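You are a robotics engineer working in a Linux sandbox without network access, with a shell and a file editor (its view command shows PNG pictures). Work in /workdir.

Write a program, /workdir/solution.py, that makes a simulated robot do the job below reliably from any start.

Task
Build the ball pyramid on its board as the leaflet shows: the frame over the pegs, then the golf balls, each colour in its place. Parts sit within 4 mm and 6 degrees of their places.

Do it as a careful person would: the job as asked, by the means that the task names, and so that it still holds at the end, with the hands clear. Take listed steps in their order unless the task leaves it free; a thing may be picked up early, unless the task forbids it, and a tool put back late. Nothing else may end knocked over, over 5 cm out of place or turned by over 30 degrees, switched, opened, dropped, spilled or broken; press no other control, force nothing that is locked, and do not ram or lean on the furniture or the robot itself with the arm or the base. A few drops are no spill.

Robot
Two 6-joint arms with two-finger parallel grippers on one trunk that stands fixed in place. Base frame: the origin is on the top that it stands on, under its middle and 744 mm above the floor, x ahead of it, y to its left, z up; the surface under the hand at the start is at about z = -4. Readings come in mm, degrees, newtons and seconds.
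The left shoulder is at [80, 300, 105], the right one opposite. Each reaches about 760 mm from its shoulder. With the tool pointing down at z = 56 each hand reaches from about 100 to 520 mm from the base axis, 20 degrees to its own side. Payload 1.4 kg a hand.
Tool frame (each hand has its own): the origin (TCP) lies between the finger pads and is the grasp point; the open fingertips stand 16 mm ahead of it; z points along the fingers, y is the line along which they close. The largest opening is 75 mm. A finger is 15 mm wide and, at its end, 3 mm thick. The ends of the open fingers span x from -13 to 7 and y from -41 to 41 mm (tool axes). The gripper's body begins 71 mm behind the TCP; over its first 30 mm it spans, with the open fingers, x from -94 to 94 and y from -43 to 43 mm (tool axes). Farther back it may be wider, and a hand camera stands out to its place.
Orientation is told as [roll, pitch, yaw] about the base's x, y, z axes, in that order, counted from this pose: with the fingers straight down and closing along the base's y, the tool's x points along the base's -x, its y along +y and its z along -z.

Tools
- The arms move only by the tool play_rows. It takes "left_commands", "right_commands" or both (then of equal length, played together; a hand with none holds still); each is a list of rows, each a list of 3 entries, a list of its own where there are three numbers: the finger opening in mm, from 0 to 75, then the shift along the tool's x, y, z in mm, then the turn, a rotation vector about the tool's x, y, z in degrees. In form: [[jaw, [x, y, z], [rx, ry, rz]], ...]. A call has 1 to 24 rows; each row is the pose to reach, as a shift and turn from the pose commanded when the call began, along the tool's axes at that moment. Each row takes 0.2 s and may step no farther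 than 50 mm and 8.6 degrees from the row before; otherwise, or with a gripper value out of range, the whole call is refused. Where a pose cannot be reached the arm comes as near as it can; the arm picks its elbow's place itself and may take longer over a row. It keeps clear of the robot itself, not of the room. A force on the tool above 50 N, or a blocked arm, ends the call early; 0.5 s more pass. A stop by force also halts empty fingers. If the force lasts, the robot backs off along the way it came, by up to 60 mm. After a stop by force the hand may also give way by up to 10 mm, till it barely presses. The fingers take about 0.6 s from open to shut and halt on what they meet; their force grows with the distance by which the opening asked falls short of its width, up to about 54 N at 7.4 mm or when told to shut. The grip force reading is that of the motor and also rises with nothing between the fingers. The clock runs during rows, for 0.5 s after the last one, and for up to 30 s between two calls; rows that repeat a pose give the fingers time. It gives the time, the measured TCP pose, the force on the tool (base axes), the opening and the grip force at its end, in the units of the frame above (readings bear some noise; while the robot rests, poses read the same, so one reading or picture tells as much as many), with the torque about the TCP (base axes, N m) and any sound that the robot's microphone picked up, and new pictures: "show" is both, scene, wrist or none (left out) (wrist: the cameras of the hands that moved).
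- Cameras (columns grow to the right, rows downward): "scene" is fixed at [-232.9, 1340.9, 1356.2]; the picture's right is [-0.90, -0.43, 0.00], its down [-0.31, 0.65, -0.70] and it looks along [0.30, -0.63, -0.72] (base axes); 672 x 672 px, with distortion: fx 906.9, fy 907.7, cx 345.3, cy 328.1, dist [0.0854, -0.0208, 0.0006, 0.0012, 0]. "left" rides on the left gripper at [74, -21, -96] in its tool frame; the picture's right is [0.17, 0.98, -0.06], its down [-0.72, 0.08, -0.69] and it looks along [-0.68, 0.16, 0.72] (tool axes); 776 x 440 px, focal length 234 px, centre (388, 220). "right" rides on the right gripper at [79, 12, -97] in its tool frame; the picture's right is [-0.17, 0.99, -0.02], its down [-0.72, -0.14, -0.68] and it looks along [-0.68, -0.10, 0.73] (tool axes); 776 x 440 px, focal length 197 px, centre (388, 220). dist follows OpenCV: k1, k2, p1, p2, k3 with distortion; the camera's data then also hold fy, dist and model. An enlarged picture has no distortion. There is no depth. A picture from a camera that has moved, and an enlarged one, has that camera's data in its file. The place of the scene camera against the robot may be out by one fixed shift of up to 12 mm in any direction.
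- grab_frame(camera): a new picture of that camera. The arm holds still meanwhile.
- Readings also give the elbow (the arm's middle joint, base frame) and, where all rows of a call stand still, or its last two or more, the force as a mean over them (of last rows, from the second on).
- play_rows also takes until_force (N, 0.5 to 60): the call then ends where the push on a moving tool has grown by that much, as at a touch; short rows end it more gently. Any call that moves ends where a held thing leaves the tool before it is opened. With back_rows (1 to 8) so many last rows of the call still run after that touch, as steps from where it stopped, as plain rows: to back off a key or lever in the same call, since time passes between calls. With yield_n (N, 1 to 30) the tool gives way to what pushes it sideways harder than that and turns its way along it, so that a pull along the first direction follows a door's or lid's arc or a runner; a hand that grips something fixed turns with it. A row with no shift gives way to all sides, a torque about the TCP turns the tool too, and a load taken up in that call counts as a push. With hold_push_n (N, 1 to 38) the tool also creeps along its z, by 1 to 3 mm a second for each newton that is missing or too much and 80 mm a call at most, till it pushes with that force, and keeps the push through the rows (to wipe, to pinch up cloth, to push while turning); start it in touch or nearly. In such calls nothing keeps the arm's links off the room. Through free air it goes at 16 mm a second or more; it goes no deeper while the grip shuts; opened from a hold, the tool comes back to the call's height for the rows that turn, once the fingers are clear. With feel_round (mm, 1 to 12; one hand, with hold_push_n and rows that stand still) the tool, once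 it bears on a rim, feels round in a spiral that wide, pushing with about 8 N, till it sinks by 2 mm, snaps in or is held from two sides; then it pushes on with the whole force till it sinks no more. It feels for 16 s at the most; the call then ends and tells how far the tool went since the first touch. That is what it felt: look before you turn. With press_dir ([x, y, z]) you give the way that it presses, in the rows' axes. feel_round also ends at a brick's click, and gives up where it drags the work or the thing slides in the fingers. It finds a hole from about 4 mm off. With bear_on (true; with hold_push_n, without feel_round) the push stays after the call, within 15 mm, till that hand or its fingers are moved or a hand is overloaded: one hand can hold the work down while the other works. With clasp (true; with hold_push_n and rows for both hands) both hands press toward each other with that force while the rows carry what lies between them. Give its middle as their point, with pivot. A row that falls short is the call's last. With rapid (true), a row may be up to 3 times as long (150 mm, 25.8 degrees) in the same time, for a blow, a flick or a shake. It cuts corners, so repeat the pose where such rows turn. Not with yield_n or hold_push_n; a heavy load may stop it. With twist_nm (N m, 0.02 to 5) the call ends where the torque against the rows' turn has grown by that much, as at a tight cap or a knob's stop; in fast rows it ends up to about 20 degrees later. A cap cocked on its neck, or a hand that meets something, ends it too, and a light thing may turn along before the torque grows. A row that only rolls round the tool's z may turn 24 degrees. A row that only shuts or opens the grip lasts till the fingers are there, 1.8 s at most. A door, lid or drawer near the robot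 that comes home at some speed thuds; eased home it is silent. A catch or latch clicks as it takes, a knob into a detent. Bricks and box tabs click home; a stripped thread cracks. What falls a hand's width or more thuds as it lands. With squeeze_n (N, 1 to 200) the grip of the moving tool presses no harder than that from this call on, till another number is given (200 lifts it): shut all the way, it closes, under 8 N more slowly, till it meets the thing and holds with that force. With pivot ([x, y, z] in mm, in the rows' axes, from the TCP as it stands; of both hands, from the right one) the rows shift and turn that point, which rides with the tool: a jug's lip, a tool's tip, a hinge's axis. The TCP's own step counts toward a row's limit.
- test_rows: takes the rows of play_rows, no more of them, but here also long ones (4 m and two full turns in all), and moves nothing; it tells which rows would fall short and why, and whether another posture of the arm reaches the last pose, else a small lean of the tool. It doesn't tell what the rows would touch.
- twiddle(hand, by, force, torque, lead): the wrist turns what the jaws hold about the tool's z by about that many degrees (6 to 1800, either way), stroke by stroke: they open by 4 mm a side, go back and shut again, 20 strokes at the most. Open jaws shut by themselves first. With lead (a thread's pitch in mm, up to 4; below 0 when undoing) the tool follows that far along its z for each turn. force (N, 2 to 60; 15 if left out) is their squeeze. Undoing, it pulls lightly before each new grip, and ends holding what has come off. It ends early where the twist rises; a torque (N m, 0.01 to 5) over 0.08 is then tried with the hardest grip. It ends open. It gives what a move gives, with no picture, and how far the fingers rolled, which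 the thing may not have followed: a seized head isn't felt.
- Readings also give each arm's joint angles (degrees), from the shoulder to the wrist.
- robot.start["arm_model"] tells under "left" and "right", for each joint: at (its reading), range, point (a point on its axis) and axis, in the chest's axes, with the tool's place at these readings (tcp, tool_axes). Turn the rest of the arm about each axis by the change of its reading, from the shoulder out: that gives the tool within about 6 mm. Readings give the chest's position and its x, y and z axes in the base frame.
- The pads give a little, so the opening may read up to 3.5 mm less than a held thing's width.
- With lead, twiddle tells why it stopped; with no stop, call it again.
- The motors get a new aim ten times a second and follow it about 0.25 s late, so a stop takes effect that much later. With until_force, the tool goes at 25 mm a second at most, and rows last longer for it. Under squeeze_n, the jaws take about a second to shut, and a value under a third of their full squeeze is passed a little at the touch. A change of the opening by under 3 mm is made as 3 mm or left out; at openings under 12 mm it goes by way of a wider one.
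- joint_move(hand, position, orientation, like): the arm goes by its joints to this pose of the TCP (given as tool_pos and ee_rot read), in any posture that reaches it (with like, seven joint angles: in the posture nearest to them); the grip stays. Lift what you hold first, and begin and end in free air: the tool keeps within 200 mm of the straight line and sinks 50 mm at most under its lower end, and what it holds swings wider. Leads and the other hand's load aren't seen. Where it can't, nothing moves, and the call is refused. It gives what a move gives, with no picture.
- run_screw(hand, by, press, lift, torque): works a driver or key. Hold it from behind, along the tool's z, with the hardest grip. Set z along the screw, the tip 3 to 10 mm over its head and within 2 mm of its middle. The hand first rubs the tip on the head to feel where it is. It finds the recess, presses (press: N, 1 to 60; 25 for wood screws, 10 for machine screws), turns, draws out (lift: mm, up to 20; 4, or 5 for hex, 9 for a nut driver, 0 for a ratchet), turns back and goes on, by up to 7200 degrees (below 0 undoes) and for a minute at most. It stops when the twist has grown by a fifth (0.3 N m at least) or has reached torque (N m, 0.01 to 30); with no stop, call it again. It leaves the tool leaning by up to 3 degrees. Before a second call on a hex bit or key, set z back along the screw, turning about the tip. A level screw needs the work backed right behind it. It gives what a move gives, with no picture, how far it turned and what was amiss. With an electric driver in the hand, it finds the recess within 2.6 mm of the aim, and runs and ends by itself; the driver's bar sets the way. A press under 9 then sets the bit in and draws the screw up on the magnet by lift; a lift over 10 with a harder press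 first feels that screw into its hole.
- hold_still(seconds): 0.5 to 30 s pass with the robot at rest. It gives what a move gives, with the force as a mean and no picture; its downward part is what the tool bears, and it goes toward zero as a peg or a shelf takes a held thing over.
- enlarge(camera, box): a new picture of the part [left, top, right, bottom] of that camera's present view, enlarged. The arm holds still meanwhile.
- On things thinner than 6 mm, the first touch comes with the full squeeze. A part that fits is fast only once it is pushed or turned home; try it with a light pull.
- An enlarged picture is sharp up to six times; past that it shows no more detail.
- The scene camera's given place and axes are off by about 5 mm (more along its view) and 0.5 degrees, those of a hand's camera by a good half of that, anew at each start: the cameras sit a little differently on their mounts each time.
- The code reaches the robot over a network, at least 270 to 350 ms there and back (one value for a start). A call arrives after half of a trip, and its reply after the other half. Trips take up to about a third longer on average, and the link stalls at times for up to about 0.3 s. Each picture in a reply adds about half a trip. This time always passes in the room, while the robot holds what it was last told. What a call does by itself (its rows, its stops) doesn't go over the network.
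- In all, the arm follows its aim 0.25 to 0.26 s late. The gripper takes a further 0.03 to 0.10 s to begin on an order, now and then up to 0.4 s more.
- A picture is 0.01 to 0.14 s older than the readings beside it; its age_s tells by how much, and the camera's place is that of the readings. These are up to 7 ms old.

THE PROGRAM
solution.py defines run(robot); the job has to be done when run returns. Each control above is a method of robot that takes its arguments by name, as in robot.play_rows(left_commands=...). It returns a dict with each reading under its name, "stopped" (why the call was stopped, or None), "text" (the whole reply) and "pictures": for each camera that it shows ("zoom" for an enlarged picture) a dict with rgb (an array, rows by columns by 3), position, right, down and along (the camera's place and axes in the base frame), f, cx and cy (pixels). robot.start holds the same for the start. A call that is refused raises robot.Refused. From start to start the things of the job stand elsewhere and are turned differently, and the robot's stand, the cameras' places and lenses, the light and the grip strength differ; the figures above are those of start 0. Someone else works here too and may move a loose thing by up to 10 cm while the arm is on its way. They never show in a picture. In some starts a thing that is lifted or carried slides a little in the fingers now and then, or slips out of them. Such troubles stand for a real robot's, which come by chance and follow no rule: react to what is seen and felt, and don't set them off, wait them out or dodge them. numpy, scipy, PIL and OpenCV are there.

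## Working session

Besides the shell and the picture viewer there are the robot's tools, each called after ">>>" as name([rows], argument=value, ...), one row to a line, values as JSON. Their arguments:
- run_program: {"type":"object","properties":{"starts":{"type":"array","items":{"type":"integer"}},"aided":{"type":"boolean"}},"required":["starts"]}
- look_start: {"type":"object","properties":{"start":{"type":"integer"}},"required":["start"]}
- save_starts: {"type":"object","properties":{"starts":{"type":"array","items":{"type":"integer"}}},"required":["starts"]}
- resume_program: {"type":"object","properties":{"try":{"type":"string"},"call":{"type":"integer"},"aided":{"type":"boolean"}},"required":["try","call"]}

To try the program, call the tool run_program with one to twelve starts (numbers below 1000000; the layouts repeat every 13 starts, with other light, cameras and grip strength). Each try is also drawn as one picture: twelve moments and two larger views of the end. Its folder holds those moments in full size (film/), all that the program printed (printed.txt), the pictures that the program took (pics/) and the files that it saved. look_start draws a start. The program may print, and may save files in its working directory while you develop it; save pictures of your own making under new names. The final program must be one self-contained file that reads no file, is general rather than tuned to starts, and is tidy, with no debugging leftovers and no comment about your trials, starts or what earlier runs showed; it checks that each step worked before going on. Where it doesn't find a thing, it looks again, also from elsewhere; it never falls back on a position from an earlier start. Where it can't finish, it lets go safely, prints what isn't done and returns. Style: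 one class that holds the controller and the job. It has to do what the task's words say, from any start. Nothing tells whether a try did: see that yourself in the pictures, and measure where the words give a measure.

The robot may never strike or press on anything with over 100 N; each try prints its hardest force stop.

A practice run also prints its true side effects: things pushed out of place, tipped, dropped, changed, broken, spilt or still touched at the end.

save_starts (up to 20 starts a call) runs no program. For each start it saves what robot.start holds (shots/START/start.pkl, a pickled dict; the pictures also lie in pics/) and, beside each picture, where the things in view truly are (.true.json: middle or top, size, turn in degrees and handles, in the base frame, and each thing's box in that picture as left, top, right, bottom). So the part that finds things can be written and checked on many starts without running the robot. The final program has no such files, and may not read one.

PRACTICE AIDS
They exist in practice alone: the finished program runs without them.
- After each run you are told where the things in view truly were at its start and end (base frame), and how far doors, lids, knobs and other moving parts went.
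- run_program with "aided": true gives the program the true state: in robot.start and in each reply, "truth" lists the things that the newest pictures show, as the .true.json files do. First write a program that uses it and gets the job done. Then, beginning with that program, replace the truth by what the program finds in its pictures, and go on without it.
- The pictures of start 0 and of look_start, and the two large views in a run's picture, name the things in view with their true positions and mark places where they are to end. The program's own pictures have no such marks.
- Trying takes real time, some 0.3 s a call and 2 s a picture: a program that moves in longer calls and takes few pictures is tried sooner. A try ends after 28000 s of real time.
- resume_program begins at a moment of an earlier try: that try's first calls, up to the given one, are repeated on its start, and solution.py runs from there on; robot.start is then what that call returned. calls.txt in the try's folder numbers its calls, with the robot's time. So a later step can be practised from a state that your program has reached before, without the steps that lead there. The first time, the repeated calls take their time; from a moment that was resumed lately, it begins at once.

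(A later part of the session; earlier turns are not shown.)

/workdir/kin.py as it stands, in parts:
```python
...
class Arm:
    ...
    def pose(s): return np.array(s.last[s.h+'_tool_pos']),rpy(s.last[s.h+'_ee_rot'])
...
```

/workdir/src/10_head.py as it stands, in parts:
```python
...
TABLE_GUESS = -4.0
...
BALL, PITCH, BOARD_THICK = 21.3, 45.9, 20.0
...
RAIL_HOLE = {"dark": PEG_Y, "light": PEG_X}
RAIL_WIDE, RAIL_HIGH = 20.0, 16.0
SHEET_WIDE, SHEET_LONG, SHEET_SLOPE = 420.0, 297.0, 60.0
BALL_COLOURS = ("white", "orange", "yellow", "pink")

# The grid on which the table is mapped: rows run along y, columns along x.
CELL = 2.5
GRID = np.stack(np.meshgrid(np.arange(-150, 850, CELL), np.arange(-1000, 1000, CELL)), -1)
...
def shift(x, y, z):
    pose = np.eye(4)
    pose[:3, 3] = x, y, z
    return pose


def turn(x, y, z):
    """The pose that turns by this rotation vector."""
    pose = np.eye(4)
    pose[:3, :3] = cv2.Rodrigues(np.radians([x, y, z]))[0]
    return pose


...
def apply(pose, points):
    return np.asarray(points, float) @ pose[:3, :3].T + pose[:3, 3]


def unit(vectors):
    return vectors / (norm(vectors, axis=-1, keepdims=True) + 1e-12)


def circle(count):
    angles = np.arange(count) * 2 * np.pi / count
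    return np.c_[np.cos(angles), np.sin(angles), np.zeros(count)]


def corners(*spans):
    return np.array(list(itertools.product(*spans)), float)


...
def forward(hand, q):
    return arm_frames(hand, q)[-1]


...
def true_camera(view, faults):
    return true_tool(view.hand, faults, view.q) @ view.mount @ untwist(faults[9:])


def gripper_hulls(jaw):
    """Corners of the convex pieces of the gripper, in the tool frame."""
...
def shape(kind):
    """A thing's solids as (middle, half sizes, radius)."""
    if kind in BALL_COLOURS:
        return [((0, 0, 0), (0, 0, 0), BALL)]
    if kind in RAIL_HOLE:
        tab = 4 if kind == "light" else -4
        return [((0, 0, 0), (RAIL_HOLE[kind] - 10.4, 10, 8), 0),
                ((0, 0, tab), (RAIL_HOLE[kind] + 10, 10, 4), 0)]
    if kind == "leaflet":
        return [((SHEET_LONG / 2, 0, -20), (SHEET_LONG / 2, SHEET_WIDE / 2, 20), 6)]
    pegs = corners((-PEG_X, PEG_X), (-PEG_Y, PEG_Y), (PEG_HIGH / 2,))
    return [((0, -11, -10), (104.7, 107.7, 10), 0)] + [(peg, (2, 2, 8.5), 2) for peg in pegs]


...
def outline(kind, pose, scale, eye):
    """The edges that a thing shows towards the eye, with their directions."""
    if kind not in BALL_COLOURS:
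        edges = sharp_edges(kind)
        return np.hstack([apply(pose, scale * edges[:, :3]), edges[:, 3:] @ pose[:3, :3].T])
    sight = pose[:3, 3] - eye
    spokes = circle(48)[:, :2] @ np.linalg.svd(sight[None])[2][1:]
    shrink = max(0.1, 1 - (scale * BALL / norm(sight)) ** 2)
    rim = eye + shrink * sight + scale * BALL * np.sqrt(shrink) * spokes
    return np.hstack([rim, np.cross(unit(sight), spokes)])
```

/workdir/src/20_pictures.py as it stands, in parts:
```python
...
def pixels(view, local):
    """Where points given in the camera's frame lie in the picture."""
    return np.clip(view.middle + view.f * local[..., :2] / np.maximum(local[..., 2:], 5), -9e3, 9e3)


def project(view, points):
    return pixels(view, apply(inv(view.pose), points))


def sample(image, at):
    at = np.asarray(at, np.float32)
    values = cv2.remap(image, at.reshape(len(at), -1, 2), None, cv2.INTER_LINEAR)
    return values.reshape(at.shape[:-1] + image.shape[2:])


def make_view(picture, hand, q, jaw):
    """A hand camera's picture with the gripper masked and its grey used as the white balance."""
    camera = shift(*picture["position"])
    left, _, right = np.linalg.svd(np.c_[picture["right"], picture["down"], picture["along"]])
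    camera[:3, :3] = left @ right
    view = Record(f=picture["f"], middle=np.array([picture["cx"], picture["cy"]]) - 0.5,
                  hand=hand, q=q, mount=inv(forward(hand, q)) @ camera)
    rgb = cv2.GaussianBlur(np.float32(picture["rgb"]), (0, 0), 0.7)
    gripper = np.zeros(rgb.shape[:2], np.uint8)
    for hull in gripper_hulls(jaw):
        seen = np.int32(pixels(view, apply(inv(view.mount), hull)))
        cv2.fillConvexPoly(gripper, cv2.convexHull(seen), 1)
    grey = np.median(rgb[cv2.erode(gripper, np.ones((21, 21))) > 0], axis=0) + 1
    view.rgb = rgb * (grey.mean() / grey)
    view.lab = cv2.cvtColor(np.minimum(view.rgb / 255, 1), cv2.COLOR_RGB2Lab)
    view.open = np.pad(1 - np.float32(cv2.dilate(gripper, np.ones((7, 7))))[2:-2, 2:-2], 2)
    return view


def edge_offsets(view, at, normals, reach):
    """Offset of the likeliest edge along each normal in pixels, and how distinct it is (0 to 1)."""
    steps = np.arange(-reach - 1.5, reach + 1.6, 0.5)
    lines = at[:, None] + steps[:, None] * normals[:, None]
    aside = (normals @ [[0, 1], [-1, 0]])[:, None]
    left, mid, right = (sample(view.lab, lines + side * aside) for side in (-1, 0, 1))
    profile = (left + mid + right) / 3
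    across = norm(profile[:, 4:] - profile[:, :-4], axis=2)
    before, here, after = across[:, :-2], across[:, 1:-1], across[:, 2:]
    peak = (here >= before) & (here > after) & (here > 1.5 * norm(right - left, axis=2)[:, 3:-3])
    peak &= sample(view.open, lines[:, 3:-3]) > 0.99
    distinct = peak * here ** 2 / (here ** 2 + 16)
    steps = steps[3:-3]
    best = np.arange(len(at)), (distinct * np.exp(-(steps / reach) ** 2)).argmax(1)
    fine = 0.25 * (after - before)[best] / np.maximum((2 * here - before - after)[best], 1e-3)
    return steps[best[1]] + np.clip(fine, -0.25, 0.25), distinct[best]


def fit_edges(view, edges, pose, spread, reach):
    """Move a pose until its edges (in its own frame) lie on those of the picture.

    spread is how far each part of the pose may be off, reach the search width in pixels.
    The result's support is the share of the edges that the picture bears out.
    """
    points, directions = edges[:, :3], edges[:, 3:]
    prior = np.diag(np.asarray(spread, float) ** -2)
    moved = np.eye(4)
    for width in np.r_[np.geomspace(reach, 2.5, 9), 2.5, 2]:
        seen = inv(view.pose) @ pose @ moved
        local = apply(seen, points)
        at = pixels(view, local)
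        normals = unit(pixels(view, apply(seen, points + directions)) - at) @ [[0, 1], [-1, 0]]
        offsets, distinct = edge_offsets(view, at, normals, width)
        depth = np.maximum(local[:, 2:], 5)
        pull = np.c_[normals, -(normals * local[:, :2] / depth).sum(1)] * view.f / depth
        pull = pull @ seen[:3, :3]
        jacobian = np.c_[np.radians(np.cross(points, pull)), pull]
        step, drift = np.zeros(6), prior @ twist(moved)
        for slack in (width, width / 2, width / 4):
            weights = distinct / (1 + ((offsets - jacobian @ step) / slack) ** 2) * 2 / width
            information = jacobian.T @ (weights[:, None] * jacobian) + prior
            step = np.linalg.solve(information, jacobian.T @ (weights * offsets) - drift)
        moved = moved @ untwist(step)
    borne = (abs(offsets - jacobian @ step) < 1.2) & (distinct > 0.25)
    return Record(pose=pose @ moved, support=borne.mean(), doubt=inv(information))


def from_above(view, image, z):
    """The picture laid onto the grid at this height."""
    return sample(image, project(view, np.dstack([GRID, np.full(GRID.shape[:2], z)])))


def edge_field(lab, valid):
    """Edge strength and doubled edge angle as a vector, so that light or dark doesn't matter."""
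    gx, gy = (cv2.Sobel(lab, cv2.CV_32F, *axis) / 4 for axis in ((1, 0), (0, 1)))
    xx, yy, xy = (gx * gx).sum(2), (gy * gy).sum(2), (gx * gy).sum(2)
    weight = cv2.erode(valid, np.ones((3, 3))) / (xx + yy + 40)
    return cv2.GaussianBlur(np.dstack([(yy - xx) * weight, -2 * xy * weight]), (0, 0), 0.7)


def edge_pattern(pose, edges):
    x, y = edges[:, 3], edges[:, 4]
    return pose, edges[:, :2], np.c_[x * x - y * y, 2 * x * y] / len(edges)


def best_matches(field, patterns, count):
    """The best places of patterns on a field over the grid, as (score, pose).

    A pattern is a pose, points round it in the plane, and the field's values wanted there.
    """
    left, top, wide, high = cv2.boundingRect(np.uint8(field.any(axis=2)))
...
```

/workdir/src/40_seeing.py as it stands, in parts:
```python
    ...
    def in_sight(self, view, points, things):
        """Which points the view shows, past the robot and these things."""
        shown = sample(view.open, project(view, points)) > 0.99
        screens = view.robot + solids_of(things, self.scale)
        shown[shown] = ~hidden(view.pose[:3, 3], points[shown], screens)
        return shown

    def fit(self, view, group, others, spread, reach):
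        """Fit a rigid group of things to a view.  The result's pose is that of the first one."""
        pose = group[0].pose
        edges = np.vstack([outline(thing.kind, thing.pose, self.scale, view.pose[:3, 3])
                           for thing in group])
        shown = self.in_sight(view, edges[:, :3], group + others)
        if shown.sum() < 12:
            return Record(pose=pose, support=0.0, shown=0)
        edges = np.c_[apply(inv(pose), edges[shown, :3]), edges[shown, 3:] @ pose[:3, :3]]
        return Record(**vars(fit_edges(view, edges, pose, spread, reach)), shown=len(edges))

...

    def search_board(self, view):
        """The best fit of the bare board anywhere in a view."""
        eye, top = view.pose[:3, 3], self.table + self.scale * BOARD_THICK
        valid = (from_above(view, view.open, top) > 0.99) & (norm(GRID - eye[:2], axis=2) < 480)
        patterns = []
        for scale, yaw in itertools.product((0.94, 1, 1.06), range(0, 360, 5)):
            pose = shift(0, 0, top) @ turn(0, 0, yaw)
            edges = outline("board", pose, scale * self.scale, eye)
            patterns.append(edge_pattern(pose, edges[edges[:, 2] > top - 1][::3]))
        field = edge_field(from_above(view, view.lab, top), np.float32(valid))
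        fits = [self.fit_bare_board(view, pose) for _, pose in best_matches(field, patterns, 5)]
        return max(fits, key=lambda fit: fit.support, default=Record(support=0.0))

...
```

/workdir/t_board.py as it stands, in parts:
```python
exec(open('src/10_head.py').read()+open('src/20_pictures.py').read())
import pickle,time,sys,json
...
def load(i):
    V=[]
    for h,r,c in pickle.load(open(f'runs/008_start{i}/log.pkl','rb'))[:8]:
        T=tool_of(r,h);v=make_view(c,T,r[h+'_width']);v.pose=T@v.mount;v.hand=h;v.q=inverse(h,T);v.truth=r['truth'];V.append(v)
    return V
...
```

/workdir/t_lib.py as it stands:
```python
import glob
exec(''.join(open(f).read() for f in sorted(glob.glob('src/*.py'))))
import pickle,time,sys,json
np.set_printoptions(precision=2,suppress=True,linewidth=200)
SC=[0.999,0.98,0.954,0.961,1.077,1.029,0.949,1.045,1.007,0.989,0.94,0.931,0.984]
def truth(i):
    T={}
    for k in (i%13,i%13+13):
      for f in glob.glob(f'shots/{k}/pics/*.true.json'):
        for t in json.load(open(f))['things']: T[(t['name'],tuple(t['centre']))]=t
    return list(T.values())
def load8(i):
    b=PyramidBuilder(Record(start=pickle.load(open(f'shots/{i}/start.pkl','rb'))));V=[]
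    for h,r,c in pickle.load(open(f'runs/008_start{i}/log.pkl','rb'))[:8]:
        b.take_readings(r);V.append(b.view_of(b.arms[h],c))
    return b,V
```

```bash
cd /workdir && cat >> t_lib.py <<'E'
def load8c(i):
    b,V=load8(i);b.scale,b.table,P,F=pickle.load(open('v/cal8.pkl','rb'))[i];b.board=Record(kind='board',pose=P)
    for h in F:b.arms[h].faults=F[h]
    for v in V:v.pose=true_camera(v,F[v.hand])
    return b,V
def truth_things(i,b):
    T=truth(i);tb=[t for t in T if 'board' in t['name']][0];s=SC[i%13]
    B=shift(*tb['centre'][:2],tb['foot_top_z'][0]+20*s)@turn(0,0,tb['yaw'])@shift(0,11*s,0);W=b.board.pose@inv(B)
    return [Record(kind=t['name'].split()[0],pose=W@shift(*t['centre'])@turn(0,0,t['yaw'] or 0)) for t in T if 'board' not in t['name']]
E
cat > t_col.py <<'E'
from t_lib import *
S={}
for i in range(1,13):
    b,V=load8c(i);TT=truth_things(i,b)
    for v in V:
        eye=v.pose[:3,3];hsv=cv2.cvtColor(v.rgb/255,cv2.COLOR_RGB2HSV)
        g=(hsv[...,0]>80)&(hsv[...,0]<190)&(hsv[...,1]>.15)&(v.open>0);ref=np.median(v.rgb[g],0)[1]
        def add(k,px):
            h=cv2.cvtColor(np.float32(px[None]),cv2.COLOR_RGB2HSV)[0];h[:,0]=(h[:,0]+60)%360-60;h[:,2]/=ref
            S.setdefault(k,[]).append(np.percentile(h,[15,50,85],axis=0))
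        add('green',v.rgb[g][::50]);S.setdefault('ref',[]).append(np.full((3,3),ref))
        for t in TT+[b.board]:
            if norm(t.pose[:2,3]-eye[:2])>400: continue
            f=b.fit(v,[t],[],[.01,.01,3,10,10,1],5)
            if f.support<.85 or f.shown<45: continue
            if t.kind in BALL_COLOURS:
                c=f.pose[:3,3];r=outline(t.kind,f.pose,b.scale,eye)[:,:3]-c;P=np.vstack([c+k*r for k in(.3,.6,.8)])
            elif t.kind=='board': P=apply(f.pose,corners((-72,72),range(-60,60,5),(0,)))
            else: P=apply(f.pose,corners(range(-60,60,5),(-5,0,5),(8,)))
            add(t.kind,sample(v.rgb,project(v,P)))
for k,a in S.items():
    a=np.array(a);print(k,len(a))
    for c,n in enumerate('HSV'): print('   ',n,'min15',a[:,0,c].min().round(2),'median',np.percentile(a[:,1,c],[0,5,50,95,100]),'max85',a[:,2,c].max().round(2))
E
python3 t_col.py
```

```text
green 96
    H min15 98.75 median [109.79 114.03 141.6  177.18 185.81] max85 189.13
    S min15 0.15 median [0.16 0.17 0.21 0.26 0.33] max85 0.38
    V min15 0.66 median [0.98 1.   1.   1.01 1.03] max85 1.51
ref 96
    H min15 69.67 median [ 69.67  79.45 113.06 148.   162.48] max85 162.48
    S min15 69.67 median [ 69.67  79.45 113.06 148.   162.48] max85 162.48
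    V min15 69.67 median [ 69.67  79.45 113.06 148.   162.48] max85 162.48
light 70
    H min15 17.93 median [ 34.36  38.15  45.82  89.37 130.36] max85 263.4
    S min15 0.01 median [0.02 0.04 0.2  0.29 0.3 ] max85 0.37
    V min15 0.26 median [0.45 0.5  1.87 2.42 2.62] max85 2.67
orange 99
    H min15 14.39 median [15.9  18.68 26.28 29.44 30.54] max85 32.96
    S min15 0.42 median [0.58 0.64 0.73 0.87 0.91] max85 0.94
    V min15 1.15 median [1.43 1.53 1.86 2.44 2.85] max85 3.22
board 52
    H min15 9.09 median [ 29.17  29.83  34.64  41.37 201.8 ] max85 271.71
    S min15 0.01 median [0.02 0.04 0.38 0.51 0.53] max85 0.55
    V min15 0.33 median [0.39 0.61 1.55 1.94 2.44] max85 2.51
dark 65
    H min15 -29.62 median [-11.62   4.76  19.43  24.11  24.57] max85 96.77
    S min15 0.0 median [0.   0.09 0.29 0.45 0.5 ] max85 0.53
    V min15 0.0 median [0.   0.61 0.89 1.24 1.32] max85 1.4
yellow 50
    H min15 52.08 median [53.94 55.69 60.19 64.38 65.25] max85 73.55
    S min15 0.19 median [0.49 0.58 0.75 0.83 0.86] max85 0.9
    V min15 1.05 median [1.26 1.49 1.82 2.21 2.49] max85 2.66
white 121
    H min15 21.35 median [ 46.12  78.04 202.31 228.55 264.94] max85 274.69
    S min15 0.01 median [0.02 0.03 0.06 0.12 0.22] max85 0.24
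    V min15 1.17 median [1.45 1.67 1.99 2.51 2.67] max85 2.93
```

```bash
cd /workdir && cat > t_wb.py <<'E'
from t_lib import *
rows=[]
for i in (1,2,6,9,11):
    b,V=load8c(i);L=pickle.load(open(f'runs/008_start{i}/log.pkl','rb'))
    rows.append(np.hstack([cv2.resize(l[2]['rgb'],(194,110),interpolation=cv2.INTER_AREA) for l in L[:8]]))
    rows.append(np.hstack([cv2.resize(np.uint8(np.minimum(v.rgb,255)),(194,110),interpolation=cv2.INTER_AREA) for v in V]))
cv2.imwrite('v/a.png',np.vstack(rows)[:,:,::-1])
E
python3 t_wb.py
```

```text
(no output)
```

View /workdir/v/a.png

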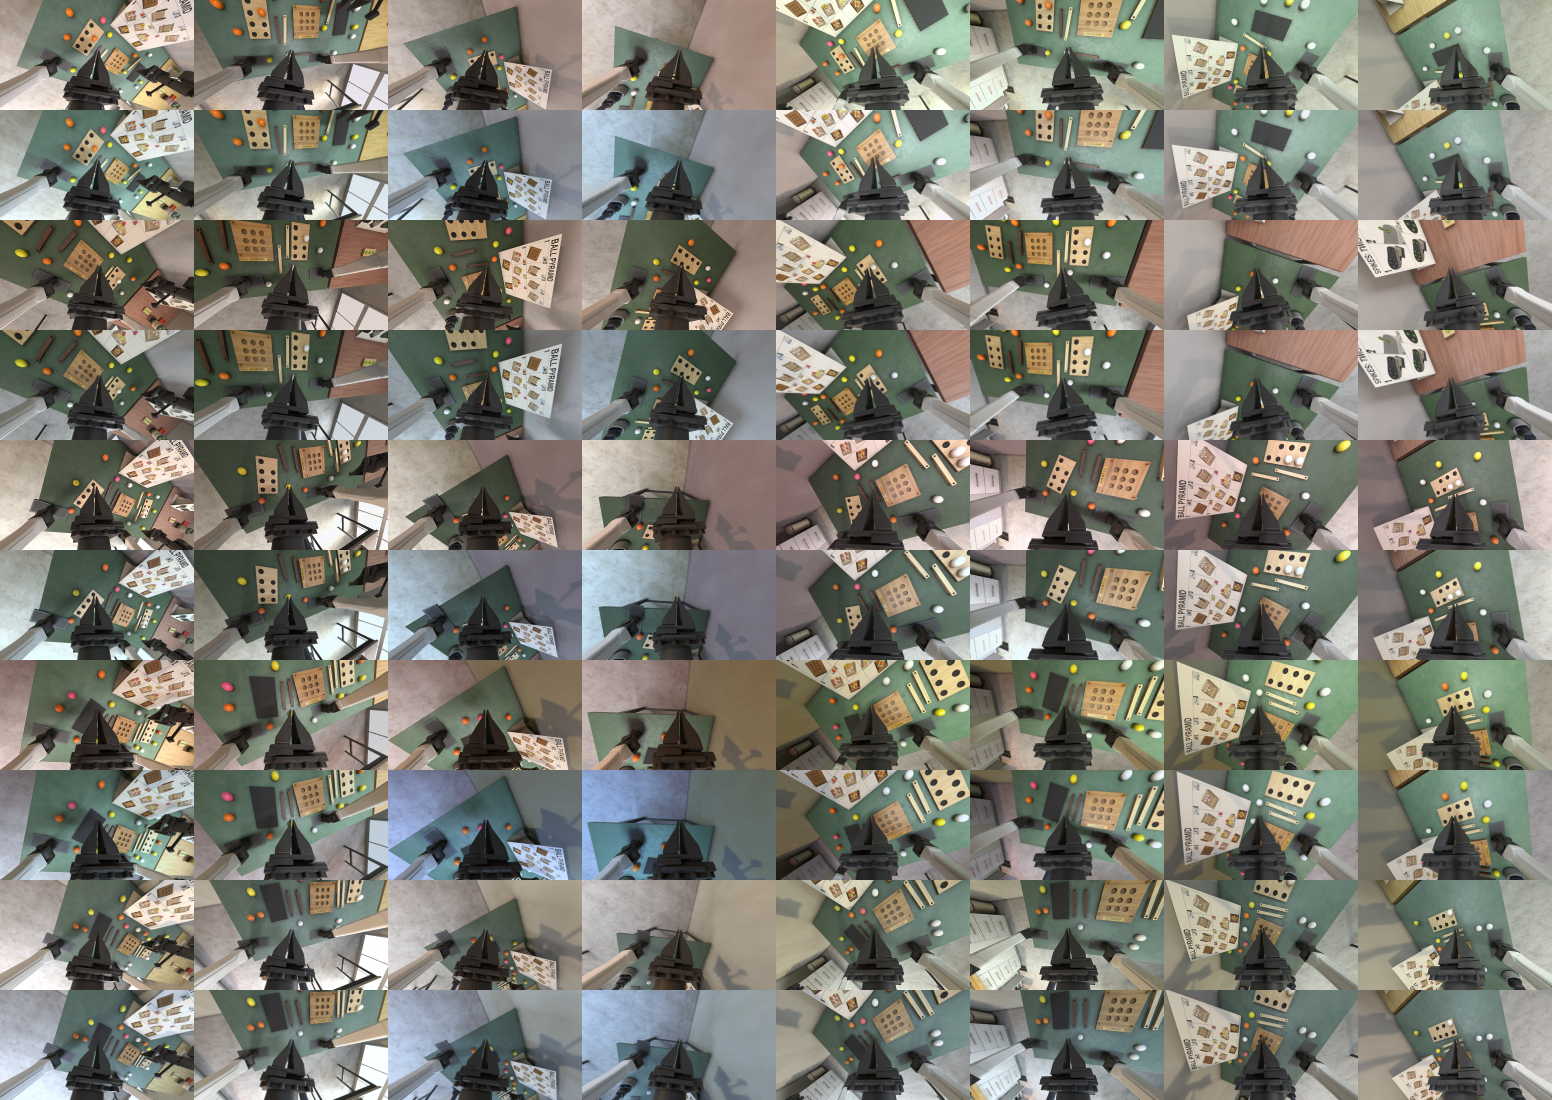

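```bash
cd /workdir && python3 - <<'E'
s=open('src/20_pictures.py').read()
s=s.replace('''    grey = np.median(rgb[cv2.erode(gripper, np.ones((21, 21))) > 0], axis=0) + 1
    view.rgb = rgb * (grey.mean() / grey)
''','''    view.rgb = rgb
''')
open('src/20_pictures.py','w').write(s)
E
cat > t_col.py <<'E'
from t_lib import *
S={}
for i in range(1,13):
    b,V=load8c(i);TT=truth_things(i,b)
    for v in V:
        eye=v.pose[:3,3];hsv=cv2.cvtColor(v.rgb/255,cv2.COLOR_RGB2HSV)
        g=(hsv[...,0]>85)&(hsv[...,0]<190)&(hsv[...,1]>.13)&(v.open>0);ref=np.median(v.rgb[g],0)
        def add(k,px):
            o=[]
            for a in (0,.5,1):
                gain=(np.array([.77,1,.81])*ref[1]/ref)**a
                h=cv2.cvtColor(np.float32(px[None]*gain),cv2.COLOR_RGB2HSV)[0];h[:,0]=(h[:,0]+60)%360-60;h[:,2]/=ref[1]
                o.append(np.percentile(h,[15,50,85],axis=0))
            S.setdefault(k,[]).append(o)
        add('green',v.rgb[g][::50])
        for t in TT+[b.board]:
            if norm(t.pose[:2,3]-eye[:2])>400: continue
            f=b.fit(v,[t],[],[.01,.01,3,10,10,1],5)
            if f.support<.85 or f.shown<45: continue
            if t.kind in BALL_COLOURS:
                c=f.pose[:3,3];r=outline(t.kind,f.pose,b.scale,eye)[:,:3]-c;P=np.vstack([c+k*r for k in(.3,.6,.8)])
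            elif t.kind=='board': P=apply(f.pose,corners((-72,72),range(-60,60,5),(0,)))
            else: P=apply(f.pose,corners(range(-60,60,5),(-5,0,5),(8,)))
            if b.in_sight(v,P,[]).all(): add(t.kind,sample(v.rgb,project(v,P)))
        p=(hsv[...,0]>325)&(hsv[...,1]>.4);n,l,st,_=cv2.connectedComponentsWithStats(np.uint8(p))
        if n>1 and 150<st[1:,4].max()<1500: add('pink',v.rgb[l==1+st[1:,4].argmax()])
for k,A in S.items():
    A=np.array(A);print(k,len(A))
    for c,n in enumerate('HSV'): print('   ',n,' | '.join('%.2f %s %.2f'%(a[:,0,c].min(),np.percentile(a[:,1,c],[0,5,50,95,100]),a[:,2,c].max()) for a in A.transpose(1,0,2,3)))
E
python3 t_col.py
```

```text
green 96
    H 85.50 [ 86.7   91.32 115.35 144.39 158.28] 165.92 | 101.77 [107.57 109.27 123.97 136.4  141.82] 154.13 | 108.24 [126.53 128.22 130.75 132.85 138.8 ] 150.97
    S 0.13 [0.14 0.14 0.19 0.29 0.31] 0.35 | 0.16 [0.17 0.18 0.21 0.24 0.26] 0.30 | 0.18 [0.22 0.22 0.23 0.24 0.24] 0.27
    V 0.67 [0.98 1.   1.   1.01 1.11] 1.44 | 0.67 [0.98 1.   1.   1.01 1.11] 1.44 | 0.67 [0.98 1.   1.   1.01 1.11] 1.44
orange 99
    H 13.69 [15.1  17.47 24.41 29.5  31.  ] 34.81 | 15.14 [16.82 19.22 25.78 30.44 31.51] 35.01 | 16.81 [18.56 21.55 27.88 31.84 33.25] 38.01
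    S 0.46 [0.61 0.65 0.77 0.9  0.92] 0.95 | 0.44 [0.6  0.65 0.76 0.89 0.92] 0.95 | 0.42 [0.58 0.65 0.76 0.89 0.92] 0.95
    V 1.07 [1.38 1.56 2.05 2.65 2.98] 3.37 | 1.04 [1.34 1.51 1.95 2.47 2.77] 3.14 | 1.01 [1.3  1.43 1.84 2.31 2.58] 2.92
board 32
    H 23.42 [24.63 26.02 31.31 39.95 40.98] 41.58 | 28.38 [29.22 30.88 33.9  43.37 44.36] 45.40 | 26.12 [27.23 30.22 38.44 48.23 51.15] 52.30
    S 0.33 [0.34 0.36 0.46 0.55 0.56] 0.57 | 0.30 [0.32 0.35 0.44 0.53 0.55] 0.56 | 0.27 [0.29 0.32 0.42 0.51 0.55] 0.56
    V 1.26 [1.36 1.38 1.76 2.24 2.55] 2.62 | 1.25 [1.32 1.34 1.69 2.06 2.37] 2.44 | 1.22 [1.28 1.31 1.61 1.89 2.21] 2.27
pink 45
    H -20.70 [-18.12 -15.65  -8.37  -3.75  -2.89] -1.12 | -21.93 [-19.09 -16.66  -8.28  -2.33  -1.36] 2.01 | -26.99 [-20.46 -19.57  -8.66   0.38   2.82] 6.21
    S 0.44 [0.49 0.49 0.56 0.63 0.63] 0.67 | 0.42 [0.47 0.48 0.54 0.6  0.62] 0.64 | 0.39 [0.46 0.47 0.52 0.58 0.61] 0.63
    V 0.81 [1.16 1.33 1.93 2.48 2.67] 3.04 | 0.79 [1.13 1.29 1.83 2.3  2.47] 2.81 | 0.77 [1.1  1.25 1.74 2.13 2.28] 2.61
dark 52
    H 7.52 [ 9.63 12.38 18.7  29.42 29.97] 34.13 | 12.43 [14.91 17.01 22.57 31.89 33.34] 35.88 | 1.62 [ 7.3  17.17 27.44 38.32 42.03] 47.22
    S 0.19 [0.24 0.26 0.35 0.49 0.54] 0.56 | 0.16 [0.21 0.23 0.33 0.47 0.52] 0.54 | 0.12 [0.16 0.19 0.3  0.45 0.52] 0.54
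    V 0.69 [0.72 0.79 0.99 1.31 1.43] 1.50 | 0.68 [0.7  0.76 0.97 1.22 1.33] 1.39 | 0.64 [0.68 0.72 0.92 1.15 1.23] 1.28
light 48
    H 28.12 [29.14 30.97 42.02 78.33 85.77] 93.42 | 36.59 [ 37.06  39.36  51.23  91.03 102.99] 115.10 | 36.70 [ 38.01  41.2   57.79 116.37 120.32] 151.91
    S 0.05 [0.08 0.11 0.26 0.36 0.38] 0.42 | 0.04 [0.07 0.1  0.24 0.3  0.34] 0.37 | 0.03 [0.03 0.07 0.23 0.29 0.3 ] 0.33
    V 1.40 [1.42 1.57 2.02 2.75 2.82] 2.88 | 1.36 [1.41 1.53 1.95 2.52 2.64] 2.69 | 1.36 [1.41 1.51 1.88 2.39 2.5 ] 2.56
yellow 51
    H 46.80 [48.32 50.17 55.65 62.45 65.65] 70.31 | 51.04 [54.31 54.82 58.04 64.91 68.45] 76.72 | 52.92 [57.23 59.01 61.85 67.93 71.19] 82.69
    S 0.23 [0.52 0.61 0.77 0.86 0.87] 0.91 | 0.23 [0.52 0.6  0.76 0.86 0.87] 0.91 | 0.24 [0.52 0.58 0.75 0.85 0.87] 0.91
    V 1.14 [1.37 1.46 1.96 2.39 2.76] 2.94 | 1.09 [1.3  1.44 1.9  2.23 2.6 ] 2.75 | 1.05 [1.25 1.44 1.83 2.2  2.6 ] 2.75
white 121
    H -50.75 [-27.32 -12.74  65.4  215.36 268.46] 291.65 | 10.42 [ 27.02  40.53 148.05 227.22 231.27] 246.67 | 12.25 [ 69.23  94.45 156.67 228.44 231.42] 245.55
    S 0.00 [0.   0.01 0.05 0.12 0.16] 0.27 | 0.01 [0.01 0.02 0.05 0.09 0.11] 0.20 | 0.00 [0.01 0.04 0.09 0.15 0.17] 0.20
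    V 1.17 [1.42 1.5  1.97 2.67 2.84] 3.09 | 1.16 [1.42 1.5  1.95 2.58 2.66] 2.92 | 1.16 [1.42 1.5  1.99 2.56 2.66] 3.00
```

```bash
cd /workdir && python3 - <<'E'
s=open('src/10_head.py').read()
s=s.replace('''# The grid on which''','''# Least and greatest hue, saturation and brightness (that of the table is 1).
COLOURS = {"table": ((85, 0.11, 0.2), (180, 0.6, 1.9)),
           "white": ((-60, 0.0, 1.0), (300, 0.24, 9)),
           "orange": ((7, 0.48, 0.7), (42, 1, 9)),
           "yellow": ((46, 0.38, 0.7), (85, 1, 9)),
           "pink": ((-45, 0.28, 0.7), (7, 1, 9)),
           "dark": ((-15, 0.12, 0.3), (50, 0.7, 1.5)),
           "light": ((-60, 0.0, 1.1), (300, 0.45, 9))}
TABLE_TINT = np.array([0.77, 1.0, 0.81])

# The grid on which''')
s=s.replace('''    sight = pose[:3, 3] - eye
    spokes = circle(48)[:, :2] @ np.linalg.svd(sight[None])[2][1:]
    shrink = max(0.1, 1 - (scale * BALL / norm(sight)) ** 2)
    rim = eye + shrink * sight + scale * BALL * np.sqrt(shrink) * spokes
    return np.hstack([rim, np.cross(unit(sight), spokes)])
''','''    sight = pose[:3, 3] - eye
    shrink = max(0.1, 1 - (scale * BALL / norm(sight)) ** 2)
    rim = eye + shrink * sight + scale * BALL * np.sqrt(shrink) * spokes(sight, 48)
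    return np.hstack([rim, np.cross(unit(sight), spokes(sight, 48))])


def face(thing, scale, eye):
    """Points on the side that a ball or a rail turns to the eye, well inside its outline."""
    if thing.kind in BALL_COLOURS:
        toward = unit(eye - thing.pose[:3, 3])
        rings = [unit(toward + slope * spokes(toward, 16)) for slope in (0.3, 0.7, 1.2)]
        return thing.pose[:3, 3] + scale * BALL * np.vstack(rings)
    points = corners(range(-65, 66, 5), (-5, 0, 5), (RAIL_HIGH / 2,))
    return apply(thing.pose, scale * points)
''')
s=s.replace('''def corners(*spans):''','''def spokes(axes, count):
    """Unit vectors all round each axis, at right angles to it."""
    first = unit(np.cross(axes, [1, 0, 0.01]))
    return circle(count)[:, :2] @ np.stack([first, np.cross(unit(axes), first)], axis=-2)


def corners(*spans):''')
open('src/10_head.py','w').write(s)

s=open('src/20_pictures.py').read()
a=s.index('def make_view');b=s.index('def edge_offsets')
s=s[:a]+'''def make_view(picture, hand, q, jaw):
    """A hand camera's picture, its colours balanced on the table's and the gripper masked."""
    camera = shift(*picture["position"])
    left, _, right = np.linalg.svd(np.c_[picture["right"], picture["down"], picture["along"]])
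    camera[:3, :3] = left @ right
    view = Record(f=picture["f"], middle=np.array([picture["cx"], picture["cy"]]) - 0.5,
                  pose=camera, hand=hand, q=q, mount=inv(forward(hand, q)) @ camera)
    rgb = cv2.GaussianBlur(np.float32(picture["rgb"]), (0, 0), 0.7)
    view.lab = cv2.cvtColor(rgb / 255, cv2.COLOR_RGB2Lab)
    gripper = np.zeros(rgb.shape[:2], np.uint8)
    for hull in gripper_hulls(jaw):
        seen = np.int32(pixels(view, apply(inv(view.mount), hull)))
        cv2.fillConvexPoly(gripper, cv2.convexHull(seen), 1)
    view.open = np.pad(1 - np.float32(cv2.dilate(gripper, np.ones((7, 7))))[2:-2, 2:-2], 2)

    ground = corners(range(50, 600, 10), range(-600, 600, 10), (TABLE_GUESS,))
    shades = sample(rgb * view.open[..., None], project(view, ground))
    greens = shades[shades[:, 1] > np.maximum(shades[:, 0], 1.08 * shades[:, ::2].mean(1))]
    green = np.median(np.vstack([greens, 110 * TABLE_TINT]), axis=0)
    gain = (TABLE_TINT * green[1] / green) ** 0.6 / green[1]
    view.hsv = cv2.cvtColor(rgb * np.float32(gain), cv2.COLOR_RGB2HSV)
    view.hsv[..., 0] = (view.hsv[..., 0] + 60) % 360 - 60
    return view


def coloured(view, colour):
    """1 where the picture has this colour, else 0."""
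    mask = view.open * (cv2.inRange(view.hsv, *np.float64(COLOURS[colour])) > 0)
    return mask if colour == "table" else mask * (1 - coloured(view, "table"))


'''+s[b:]
s=s.replace('''    at = np.asarray(at, np.float32)
    values = cv2.remap(image, at.reshape(len(at), -1, 2), None, cv2.INTER_LINEAR)
    return values.reshape(at.shape[:-1] + image.shape[2:])
''','''    flat = np.float32(at).reshape(-1, 2)
    rows = np.pad(flat, ((0, 64 - len(flat) % 64), (0, 0))).reshape(-1, 64, 2)
    values = cv2.remap(image, rows, None, cv2.INTER_LINEAR).reshape(-1, *image.shape[2:])
    return values[:len(flat)].reshape(np.shape(at)[:-1] + image.shape[2:])
''')
s=s.replace('''    return Record(pose=pose @ moved, support=borne.mean(), doubt=inv(information))''','''    shares = (normals @ circle(24)[:12, :2].T) ** 2 + 0.02
    return Record(pose=pose @ moved, support=(borne @ shares / shares.sum(0)).min(),
                  doubt=inv(information))''')
s=s.replace("the share of the edges that the picture bears out.","the share of the edges that the picture bears out, in the\n    direction where it is least.")
s=s.replace('''def from_above(view, image, z):
    """The picture laid onto the grid at this height."""
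    return sample(image, project(view, np.dstack([GRID, np.full(GRID.shape[:2], z)])))
''','''def grid_at(z):
    return np.dstack([GRID, np.broadcast_to(z, GRID.shape[:2])])


def from_above(view, z, *images):
    """The part of the grid that a view covers at this height, and images laid onto it."""
    at = project(view, grid_at(z))
    covered = (sample(view.open, at) > 0.99) & (norm(GRID - view.pose[:2, 3], axis=2) < 480)
    return [np.float32(covered)] + [(sample(image, at).T * covered.T).T for image in images]


def ball_seeds(view, colour, heights, radius):
    """Places on the grid where a ball of this colour would explain a spot in the picture."""
    mask = cv2.morphologyEx(coloured(view, colour), cv2.MORPH_CLOSE, np.ones((3, 3)))
    cells = np.nonzero(from_above(view, heights, cv2.blur(mask, (9, 9)))[1] > 0.5)
    middles = grid_at(heights)[cells]
    rim = radius * spokes(middles - view.pose[:3, 3], 16)
    inner, outer = (project(view, middles[:, None] + part * rim) for part in (0.8, 1.2))
    contrast = ((sample(view.lab, inner) - sample(view.lab, outer)) ** 2).sum(2)
    core = sample(mask, project(view, middles[:, None] + 0.6 * rim)).mean(1)
    score = core * (contrast / (contrast + 100)).mean(1)
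    seeds = []
    while len(seeds) < 12 and score.max(initial=0) > 0.35:
        seeds.append(middles[score.argmax()])
        score[norm(middles - seeds[-1], axis=1) < 1.2 * radius] = 0
    return seeds
''')
s=s.replace('''def edge_pattern(pose, edges):
    x, y = edges[:, 3], edges[:, 4]
    return pose, edges[:, :2], np.c_[x * x - y * y, 2 * x * y] / len(edges)
''','''def edge_pattern(pose, edges):
    x, y = edges[:, 3], edges[:, 4]
    return pose, edges[:, :2], np.c_[x * x - y * y, 2 * x * y] / len(edges)


def patch_pattern(pose, inside, outside):
    """A pattern that wants a mask set at the points inside and clear at those outside."""
    values = np.repeat([1 / len(inside), -1 / len(outside)], [len(inside), len(outside)])
    return pose, apply(pose, np.vstack([inside, outside]))[:, :2], values[:, None]
''')
open('src/20_pictures.py','w').write(s)

s=open('src/40_seeing.py').read()
s=s.replace('''        valid = (from_above(view, view.open, top) > 0.99) & (norm(GRID - eye[:2], axis=2) < 480)
''','')
s=s.replace("edge_field(from_above(view, view.lab, top), np.float32(valid))","edge_field(*from_above(view, top, view.lab))")
s+='''    def search_leaflet(self, view):
        """The best fit of the leaning sheet, found by its lower edge on the table."""
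        inside = corners((10, 30), range(-200, 201, 20), (0,))
        outside = np.vstack([corners((-10,), range(-200, 201, 20), (0,)),
                             corners((3, 8), (-240, -225, 225, 240), (0,))])
        patterns = [patch_pattern(shift(0, 0, self.table) @ turn(0, 0, yaw), self.scale * inside,
                                  self.scale * outside) for yaw in range(-60, 61, 3)]
        _, paper, table = from_above(view, self.table, *(coloured(view, colour)
                                                         for colour in ("light", "table")))
        fits = [self.fit(view, [Record(kind="leaflet", pose=pose @ turn(0, -SHEET_SLOPE, 0))], [],
                         (2, 4, 2, 10, 25, 10), 12, 5)
                for _, pose in best_matches((paper - table)[..., None], patterns, 4)]
        return max(fits, key=lambda fit: fit.support * fit.shown, default=None)

    def share(self, view, thing, colour, others):
        """How much of what a view shows of a thing has this colour."""
        points = face(thing, self.scale, view.pose[:3, 3])
        points = points[self.in_sight(view, points, others)]
        return sample(coloured(view, colour), project(view, points)).sum() / max(len(points), 10)

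    def seeds(self, view, kind):
        """Rough poses at which a view may show a thing of this kind."""
        if kind in BALL_COLOURS:
            heights = self.table + self.scale * BALL + 2
            return [shift(*seed) for seed in ball_seeds(view, kind, heights, self.scale * BALL)]
        half, top = RAIL_HOLE[kind] + 10, self.table + self.scale * RAIL_HIGH
        inside = corners(np.linspace(3 - half, half - 3, 13), (-6, 6), (0,))
        outside = np.vstack([inside * [1, 3, 1], corners((-half - 5, half + 5), (-5, 0, 5), (0,))])
        level = shift(0, 0, (self.table + top) / 2)
        patterns = [patch_pattern(level @ turn(0, 0, yaw), self.scale * inside,
                                  self.scale * outside) for yaw in range(0, 180, 3)]
        mask = cv2.blur(from_above(view, top, coloured(view, kind))[1], (3, 3))
        return [pose for score, pose in best_matches(mask[..., None], patterns, 5) if score > 0.4]

'''
a=s.index('    def fit(');b=s.index('    def search_board')
s=s[:a]+'''    def fit(self, view, group, others, spread, *reaches):
        """Fit a rigid group of things to a view.  The result's pose is that of the first one."""
        fit = Record(pose=group[0].pose)
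        for reach in reaches:
            pose = fit.pose
            moved = [Record(kind=thing.kind, pose=pose @ inv(group[0].pose) @ thing.pose)
                     for thing in group]
            edges = np.vstack([outline(thing.kind, thing.pose, self.scale, view.pose[:3, 3])
                               for thing in moved])
            edges = edges[self.in_sight(view, edges[:, :3], moved + others)]
            if len(edges) < 12:
                return Record(pose=pose, support=0.0, shown=0)
            edges = np.c_[apply(inv(pose), edges[:, :3]), edges[:, 3:] @ pose[:3, :3]]
            fit = fit_edges(view, edges, pose, spread, reach)
        return fit

    def fit_bare_board(self, view, pose):
        fit = self.fit(view, [Record(kind="board", pose=pose)], [], (5, 5, 5, 30, 30, 30), 8, 4)
        fit.support *= min(1.0, fit.shown / 250)
        return fit

'''+s[b:]
open('src/40_seeing.py','w').write(s)
s=open('src/20_pictures.py').read()
s=s.replace("doubt=inv(information))","shown=len(edges), doubt=inv(information))").replace("def edge_field(lab, valid):","def edge_field(covered, lab):").replace("cv2.erode(valid,","cv2.erode(covered,")
open('src/20_pictures.py','w').write(s)
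E
cat >> t_lib.py <<'E'
def draw(b,v,things,zoom=1,text=None):
    im=np.uint8(np.clip(cv2.cvtColor(v.lab,cv2.COLOR_Lab2BGR)*255,0,255));im=cv2.resize(im,None,fx=zoom,fy=zoom,interpolation=cv2.INTER_CUBIC)
    for t in things:
        E=outline(t.kind,t.pose,b.scale,v.pose[:3,3])[:,:3];ok=b.in_sight(v,E,things)
        for p in (project(v,E[ok])+.5)*zoom: cv2.circle(im,(int(p[0]),int(p[1])),0 if zoom<2 else 1,(255,255,0) if t.kind!='white' else (0,0,255),-1)
        if hasattr(t,'label'): p=project(v,t.pose[:3,3])*zoom;cv2.putText(im,t.label,(int(p[0])+8,int(p[1])),0,.4,(0,255,255),1)
    if text: cv2.putText(im,text,(4,14),0,.5,(0,255,255),1)
    return im
def sheet(ims,cols,name='v/a.png'):
    ims=list(ims)+[ims[0]*0]*(-len(ims)%cols);cv2.imwrite(name,np.vstack([np.hstack(ims[i:i+cols]) for i in range(0,len(ims),cols)]))
E
cat > t_det.py <<'E'
from t_lib import *
for i in map(int,sys.argv[1:]):
    b,V=load8c(i);t0=time.time();o=''
    L=[b.search_leaflet(v) for v in V]
    for f in L: o+='| %.2f %d %s %.0f'%(f.support,f.shown,f.pose[:3,3].round().astype(int),np.degrees(np.arcsin(f.pose[2,0]))) if f and f.support>.5 else '|'
    print(i,o,'%.1f'%(time.time()-t0))
    leaf=Record(kind='leaflet',pose=max([f for f in L if f],key=lambda f:f.support*f.shown).pose)
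    ims=[];t0=time.time()
    for v in V:
        found=[leaf,b.board]
        for k in BALL_COLOURS+('dark','light'):
            for P in b.seeds(v,k):
                t=Record(kind=k,pose=P);f=b.fit(v,[t],[leaf,b.board],(.3,.3,3,8,8,3 if k in BALL_COLOURS else 1),5);t.pose=f.pose
                sh=b.share(v,t,k,[leaf]);t.label='%s %.0f %.0f'%(k[0],f.support*100,sh*100)
                if f.support>.5 and f.shown>24: found.append(t)
        ims.append(draw(b,v,found))
    print('%.1f'%(time.time()-t0))
sheet(ims,2)
E
python3 t_det.py 1 2 3 4 5 6 7 8 10 11 12 9
```

```text
1 |||||||| 0.7
4.7
2 |||||||| 0.7
4.9
3 |||||||| 0.7
5.0
4 |||||||| 0.7
5.0
5 |||||||| 0.6
4.7
6 |||||||| 0.6
4.6
7 |||||||| 0.6
4.5
8 |||||||| 0.6
4.5
10 |||||||| 0.6
4.5
11 |||||||| 0.6
4.2
12 |||||||| 0.7
5.0
9 |||||||| 0.6
4.3
```

View /workdir/v/a.png

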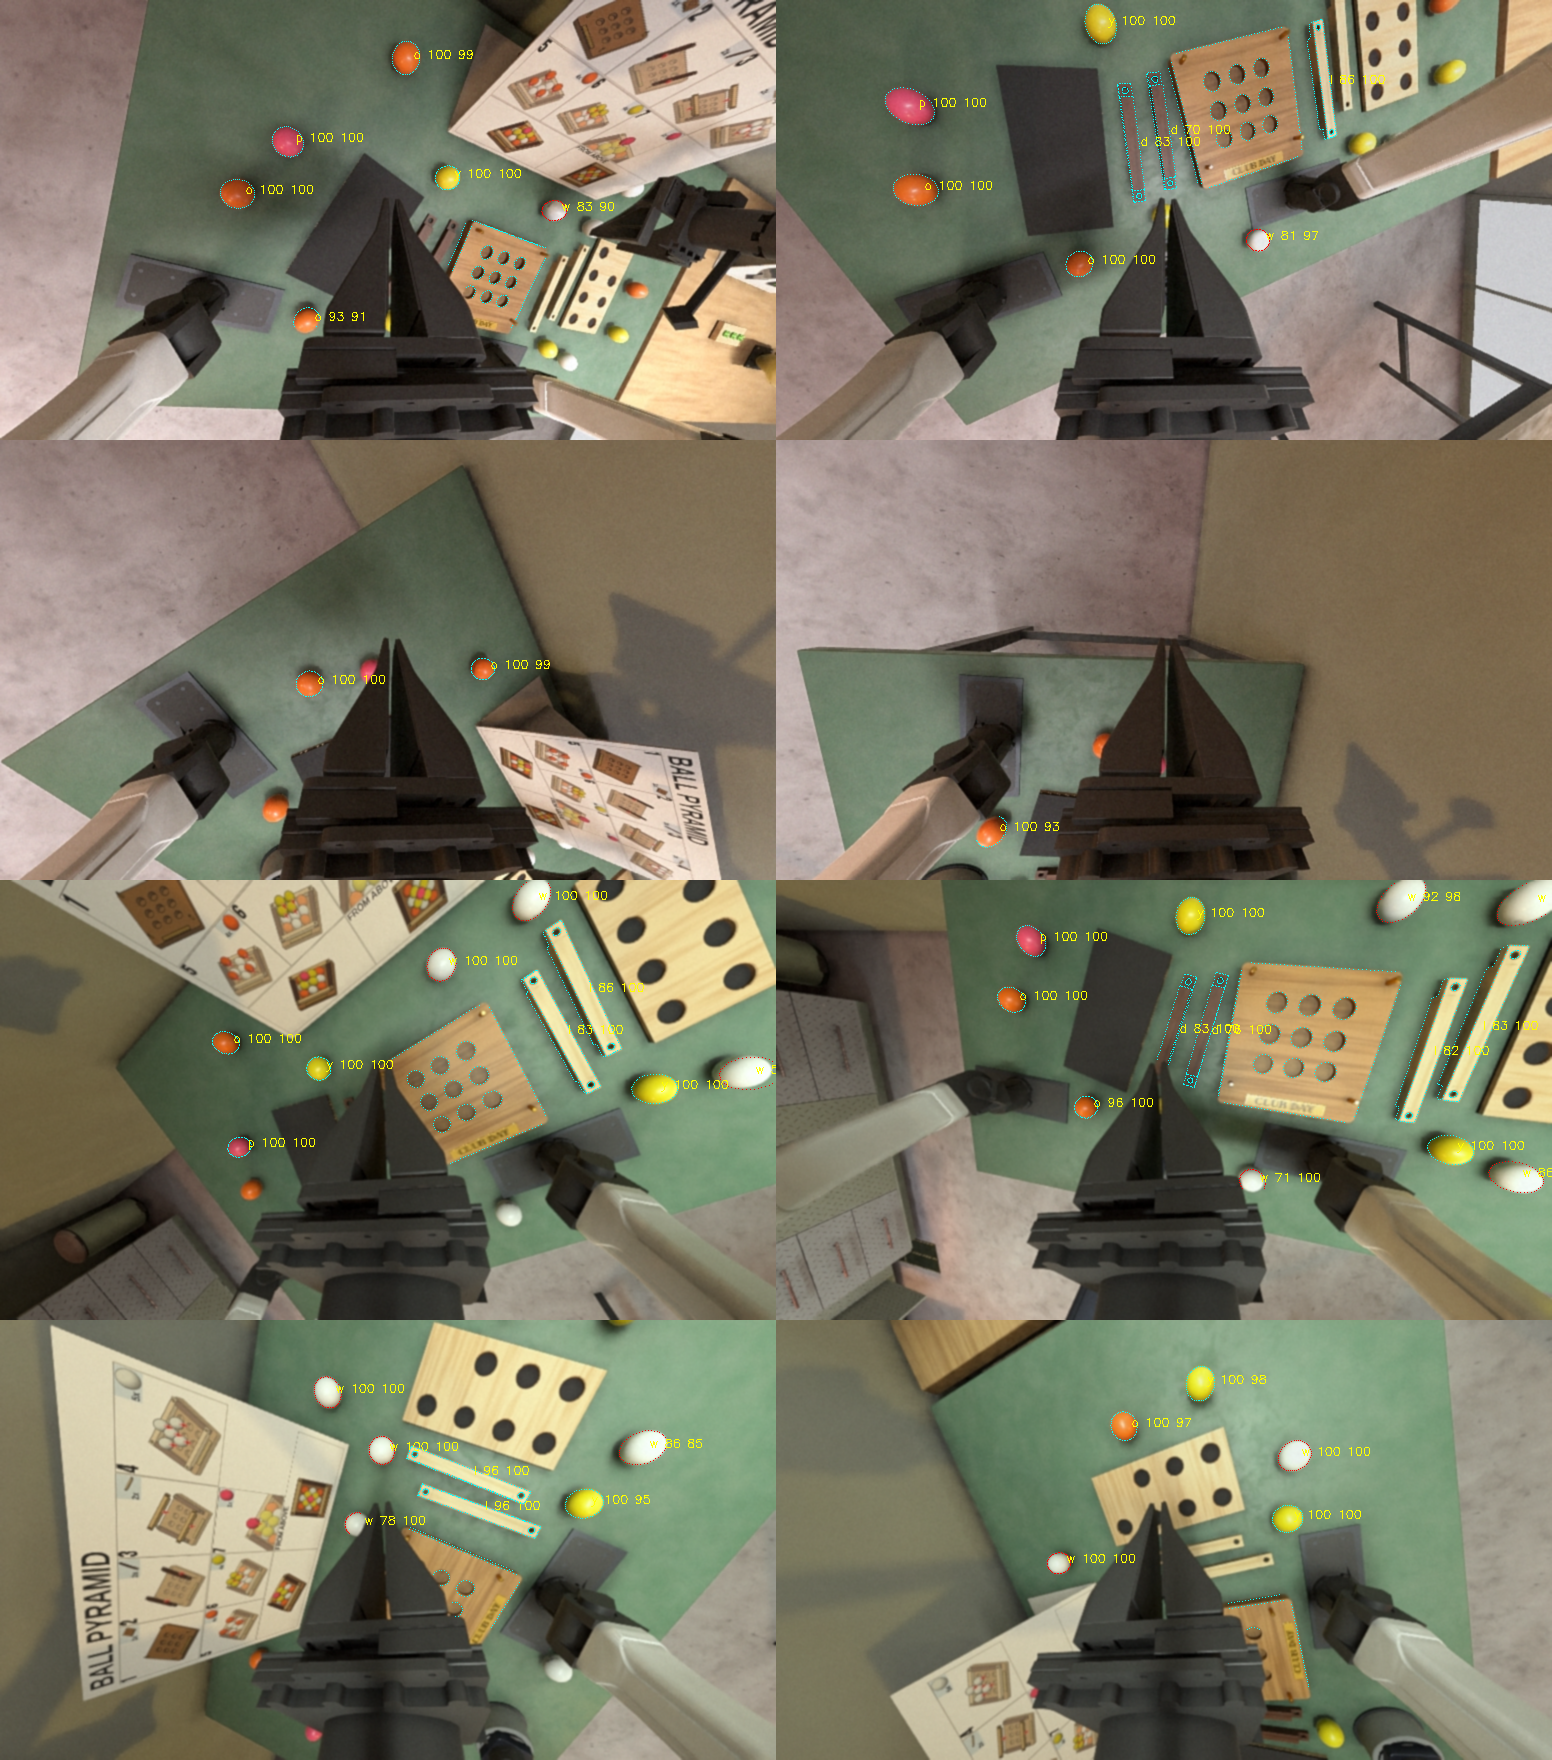

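```bash
cd /workdir && sed -i 's|(SHEET_LONG / 2, SHEET_WIDE / 2, 20), 6)\]|(SHEET_LONG / 2, SHEET_WIDE / 2, 20), 0)]|' src/10_head.py && python3 t_det.py 1 2 3 5 6 7 8 10 11 12 9 4
```

```text
1 | 1.00 85 [560 -58 -17] 59||| 0.58 94 [358 745  -6] 60| 1.00 63 [554 -51  -3] 59|| 0.98 142 [561 -36 -20] 59| 0.60 49 [ 233 -332   24] 59 1.1
4.4
2 | 1.00 61 [523 166  -4] 59|| 1.00 142 [524 162  -7] 59|| 1.00 90 [522 164  -8] 59||| 1.0
4.6
3 | 1.00 64 [542 198  -5] 59|| 0.52 142 [543 200 -10] 59|| 0.70 135 [539 206  -5] 59||| 1.0
4.9
5 ||| 0.63 127 [510 257   9] 60||||| 0.87 76 [ 380 -742   -9] 59 1.1
4.5
6 | 1.00 108 [ 554 -236   -6] 59|||| 1.00 51 [ 552 -237   -4] 59| 0.54 68 [ 201 -318   -5] 56| 1.00 131 [ 552 -235  -10] 58| 1.1
4.4
7 | 1.00 54 [506 260  -5] 59|| 1.00 131 [529 220 -51] 59||||| 0.9
4.2
8 ||||| 1.00 57 [ 500 -282   -4] 59| 0.60 72 [ 164 -273  -17] 60| 0.98 122 [ 498 -283   -3] 58| 1.0
4.2
10 | 1.00 73 [526 164   6] 60|| 1.00 142 [525 168  11] 59||||| 1.0
4.2
11 | 1.00 86 [ 558 -215   -2] 59|||| 1.00 51 [ 560 -213   -2] 59| 0.52 69 [ 230 -300   -3] 66| 0.99 140 [ 558 -214    2] 59| 1.0
4.2
12 | 0.98 60 [508 267  -3] 59|| 0.67 127 [512 254  -7] 57|| 1.00 86 [504 259 -16] 58||| 1.0
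4.8
9 | 1.00 55 [ 473 -196   -4] 59|||| 1.00 67 [ 474 -198   -3] 60|| 1.00 119 [ 474 -192   -9] 58| 1.0
4.1
4 | 1.00 80 [ 540 -272   -2] 59|||| 1.00 53 [ 543 -273   -3] 59|| 1.00 116 [ 540 -277    4] 59| 0.9
4.6
```

```bash
cd /workdir && cat > t_leaf.py <<'E'
from t_lib import *
ims=[]
for i,ks in ((5,(0,2)),(7,(0,2)),(12,(2,)),(1,(3,))):
    b,V=load8c(i)
    for k in ks:
        f=b.search_leaflet(V[k]);ims.append(draw(b,V[k],[Record(kind='leaflet',pose=f.pose)],zoom=2,text='%d %.2f %s'%(i,f.support,f.pose[:3,3])))
sheet([cv2.resize(x,None,fx=.5,fy=.5,interpolation=cv2.INTER_AREA) for x in ims],2)
E
python3 t_leaf.py
```

```text
(no output)
```

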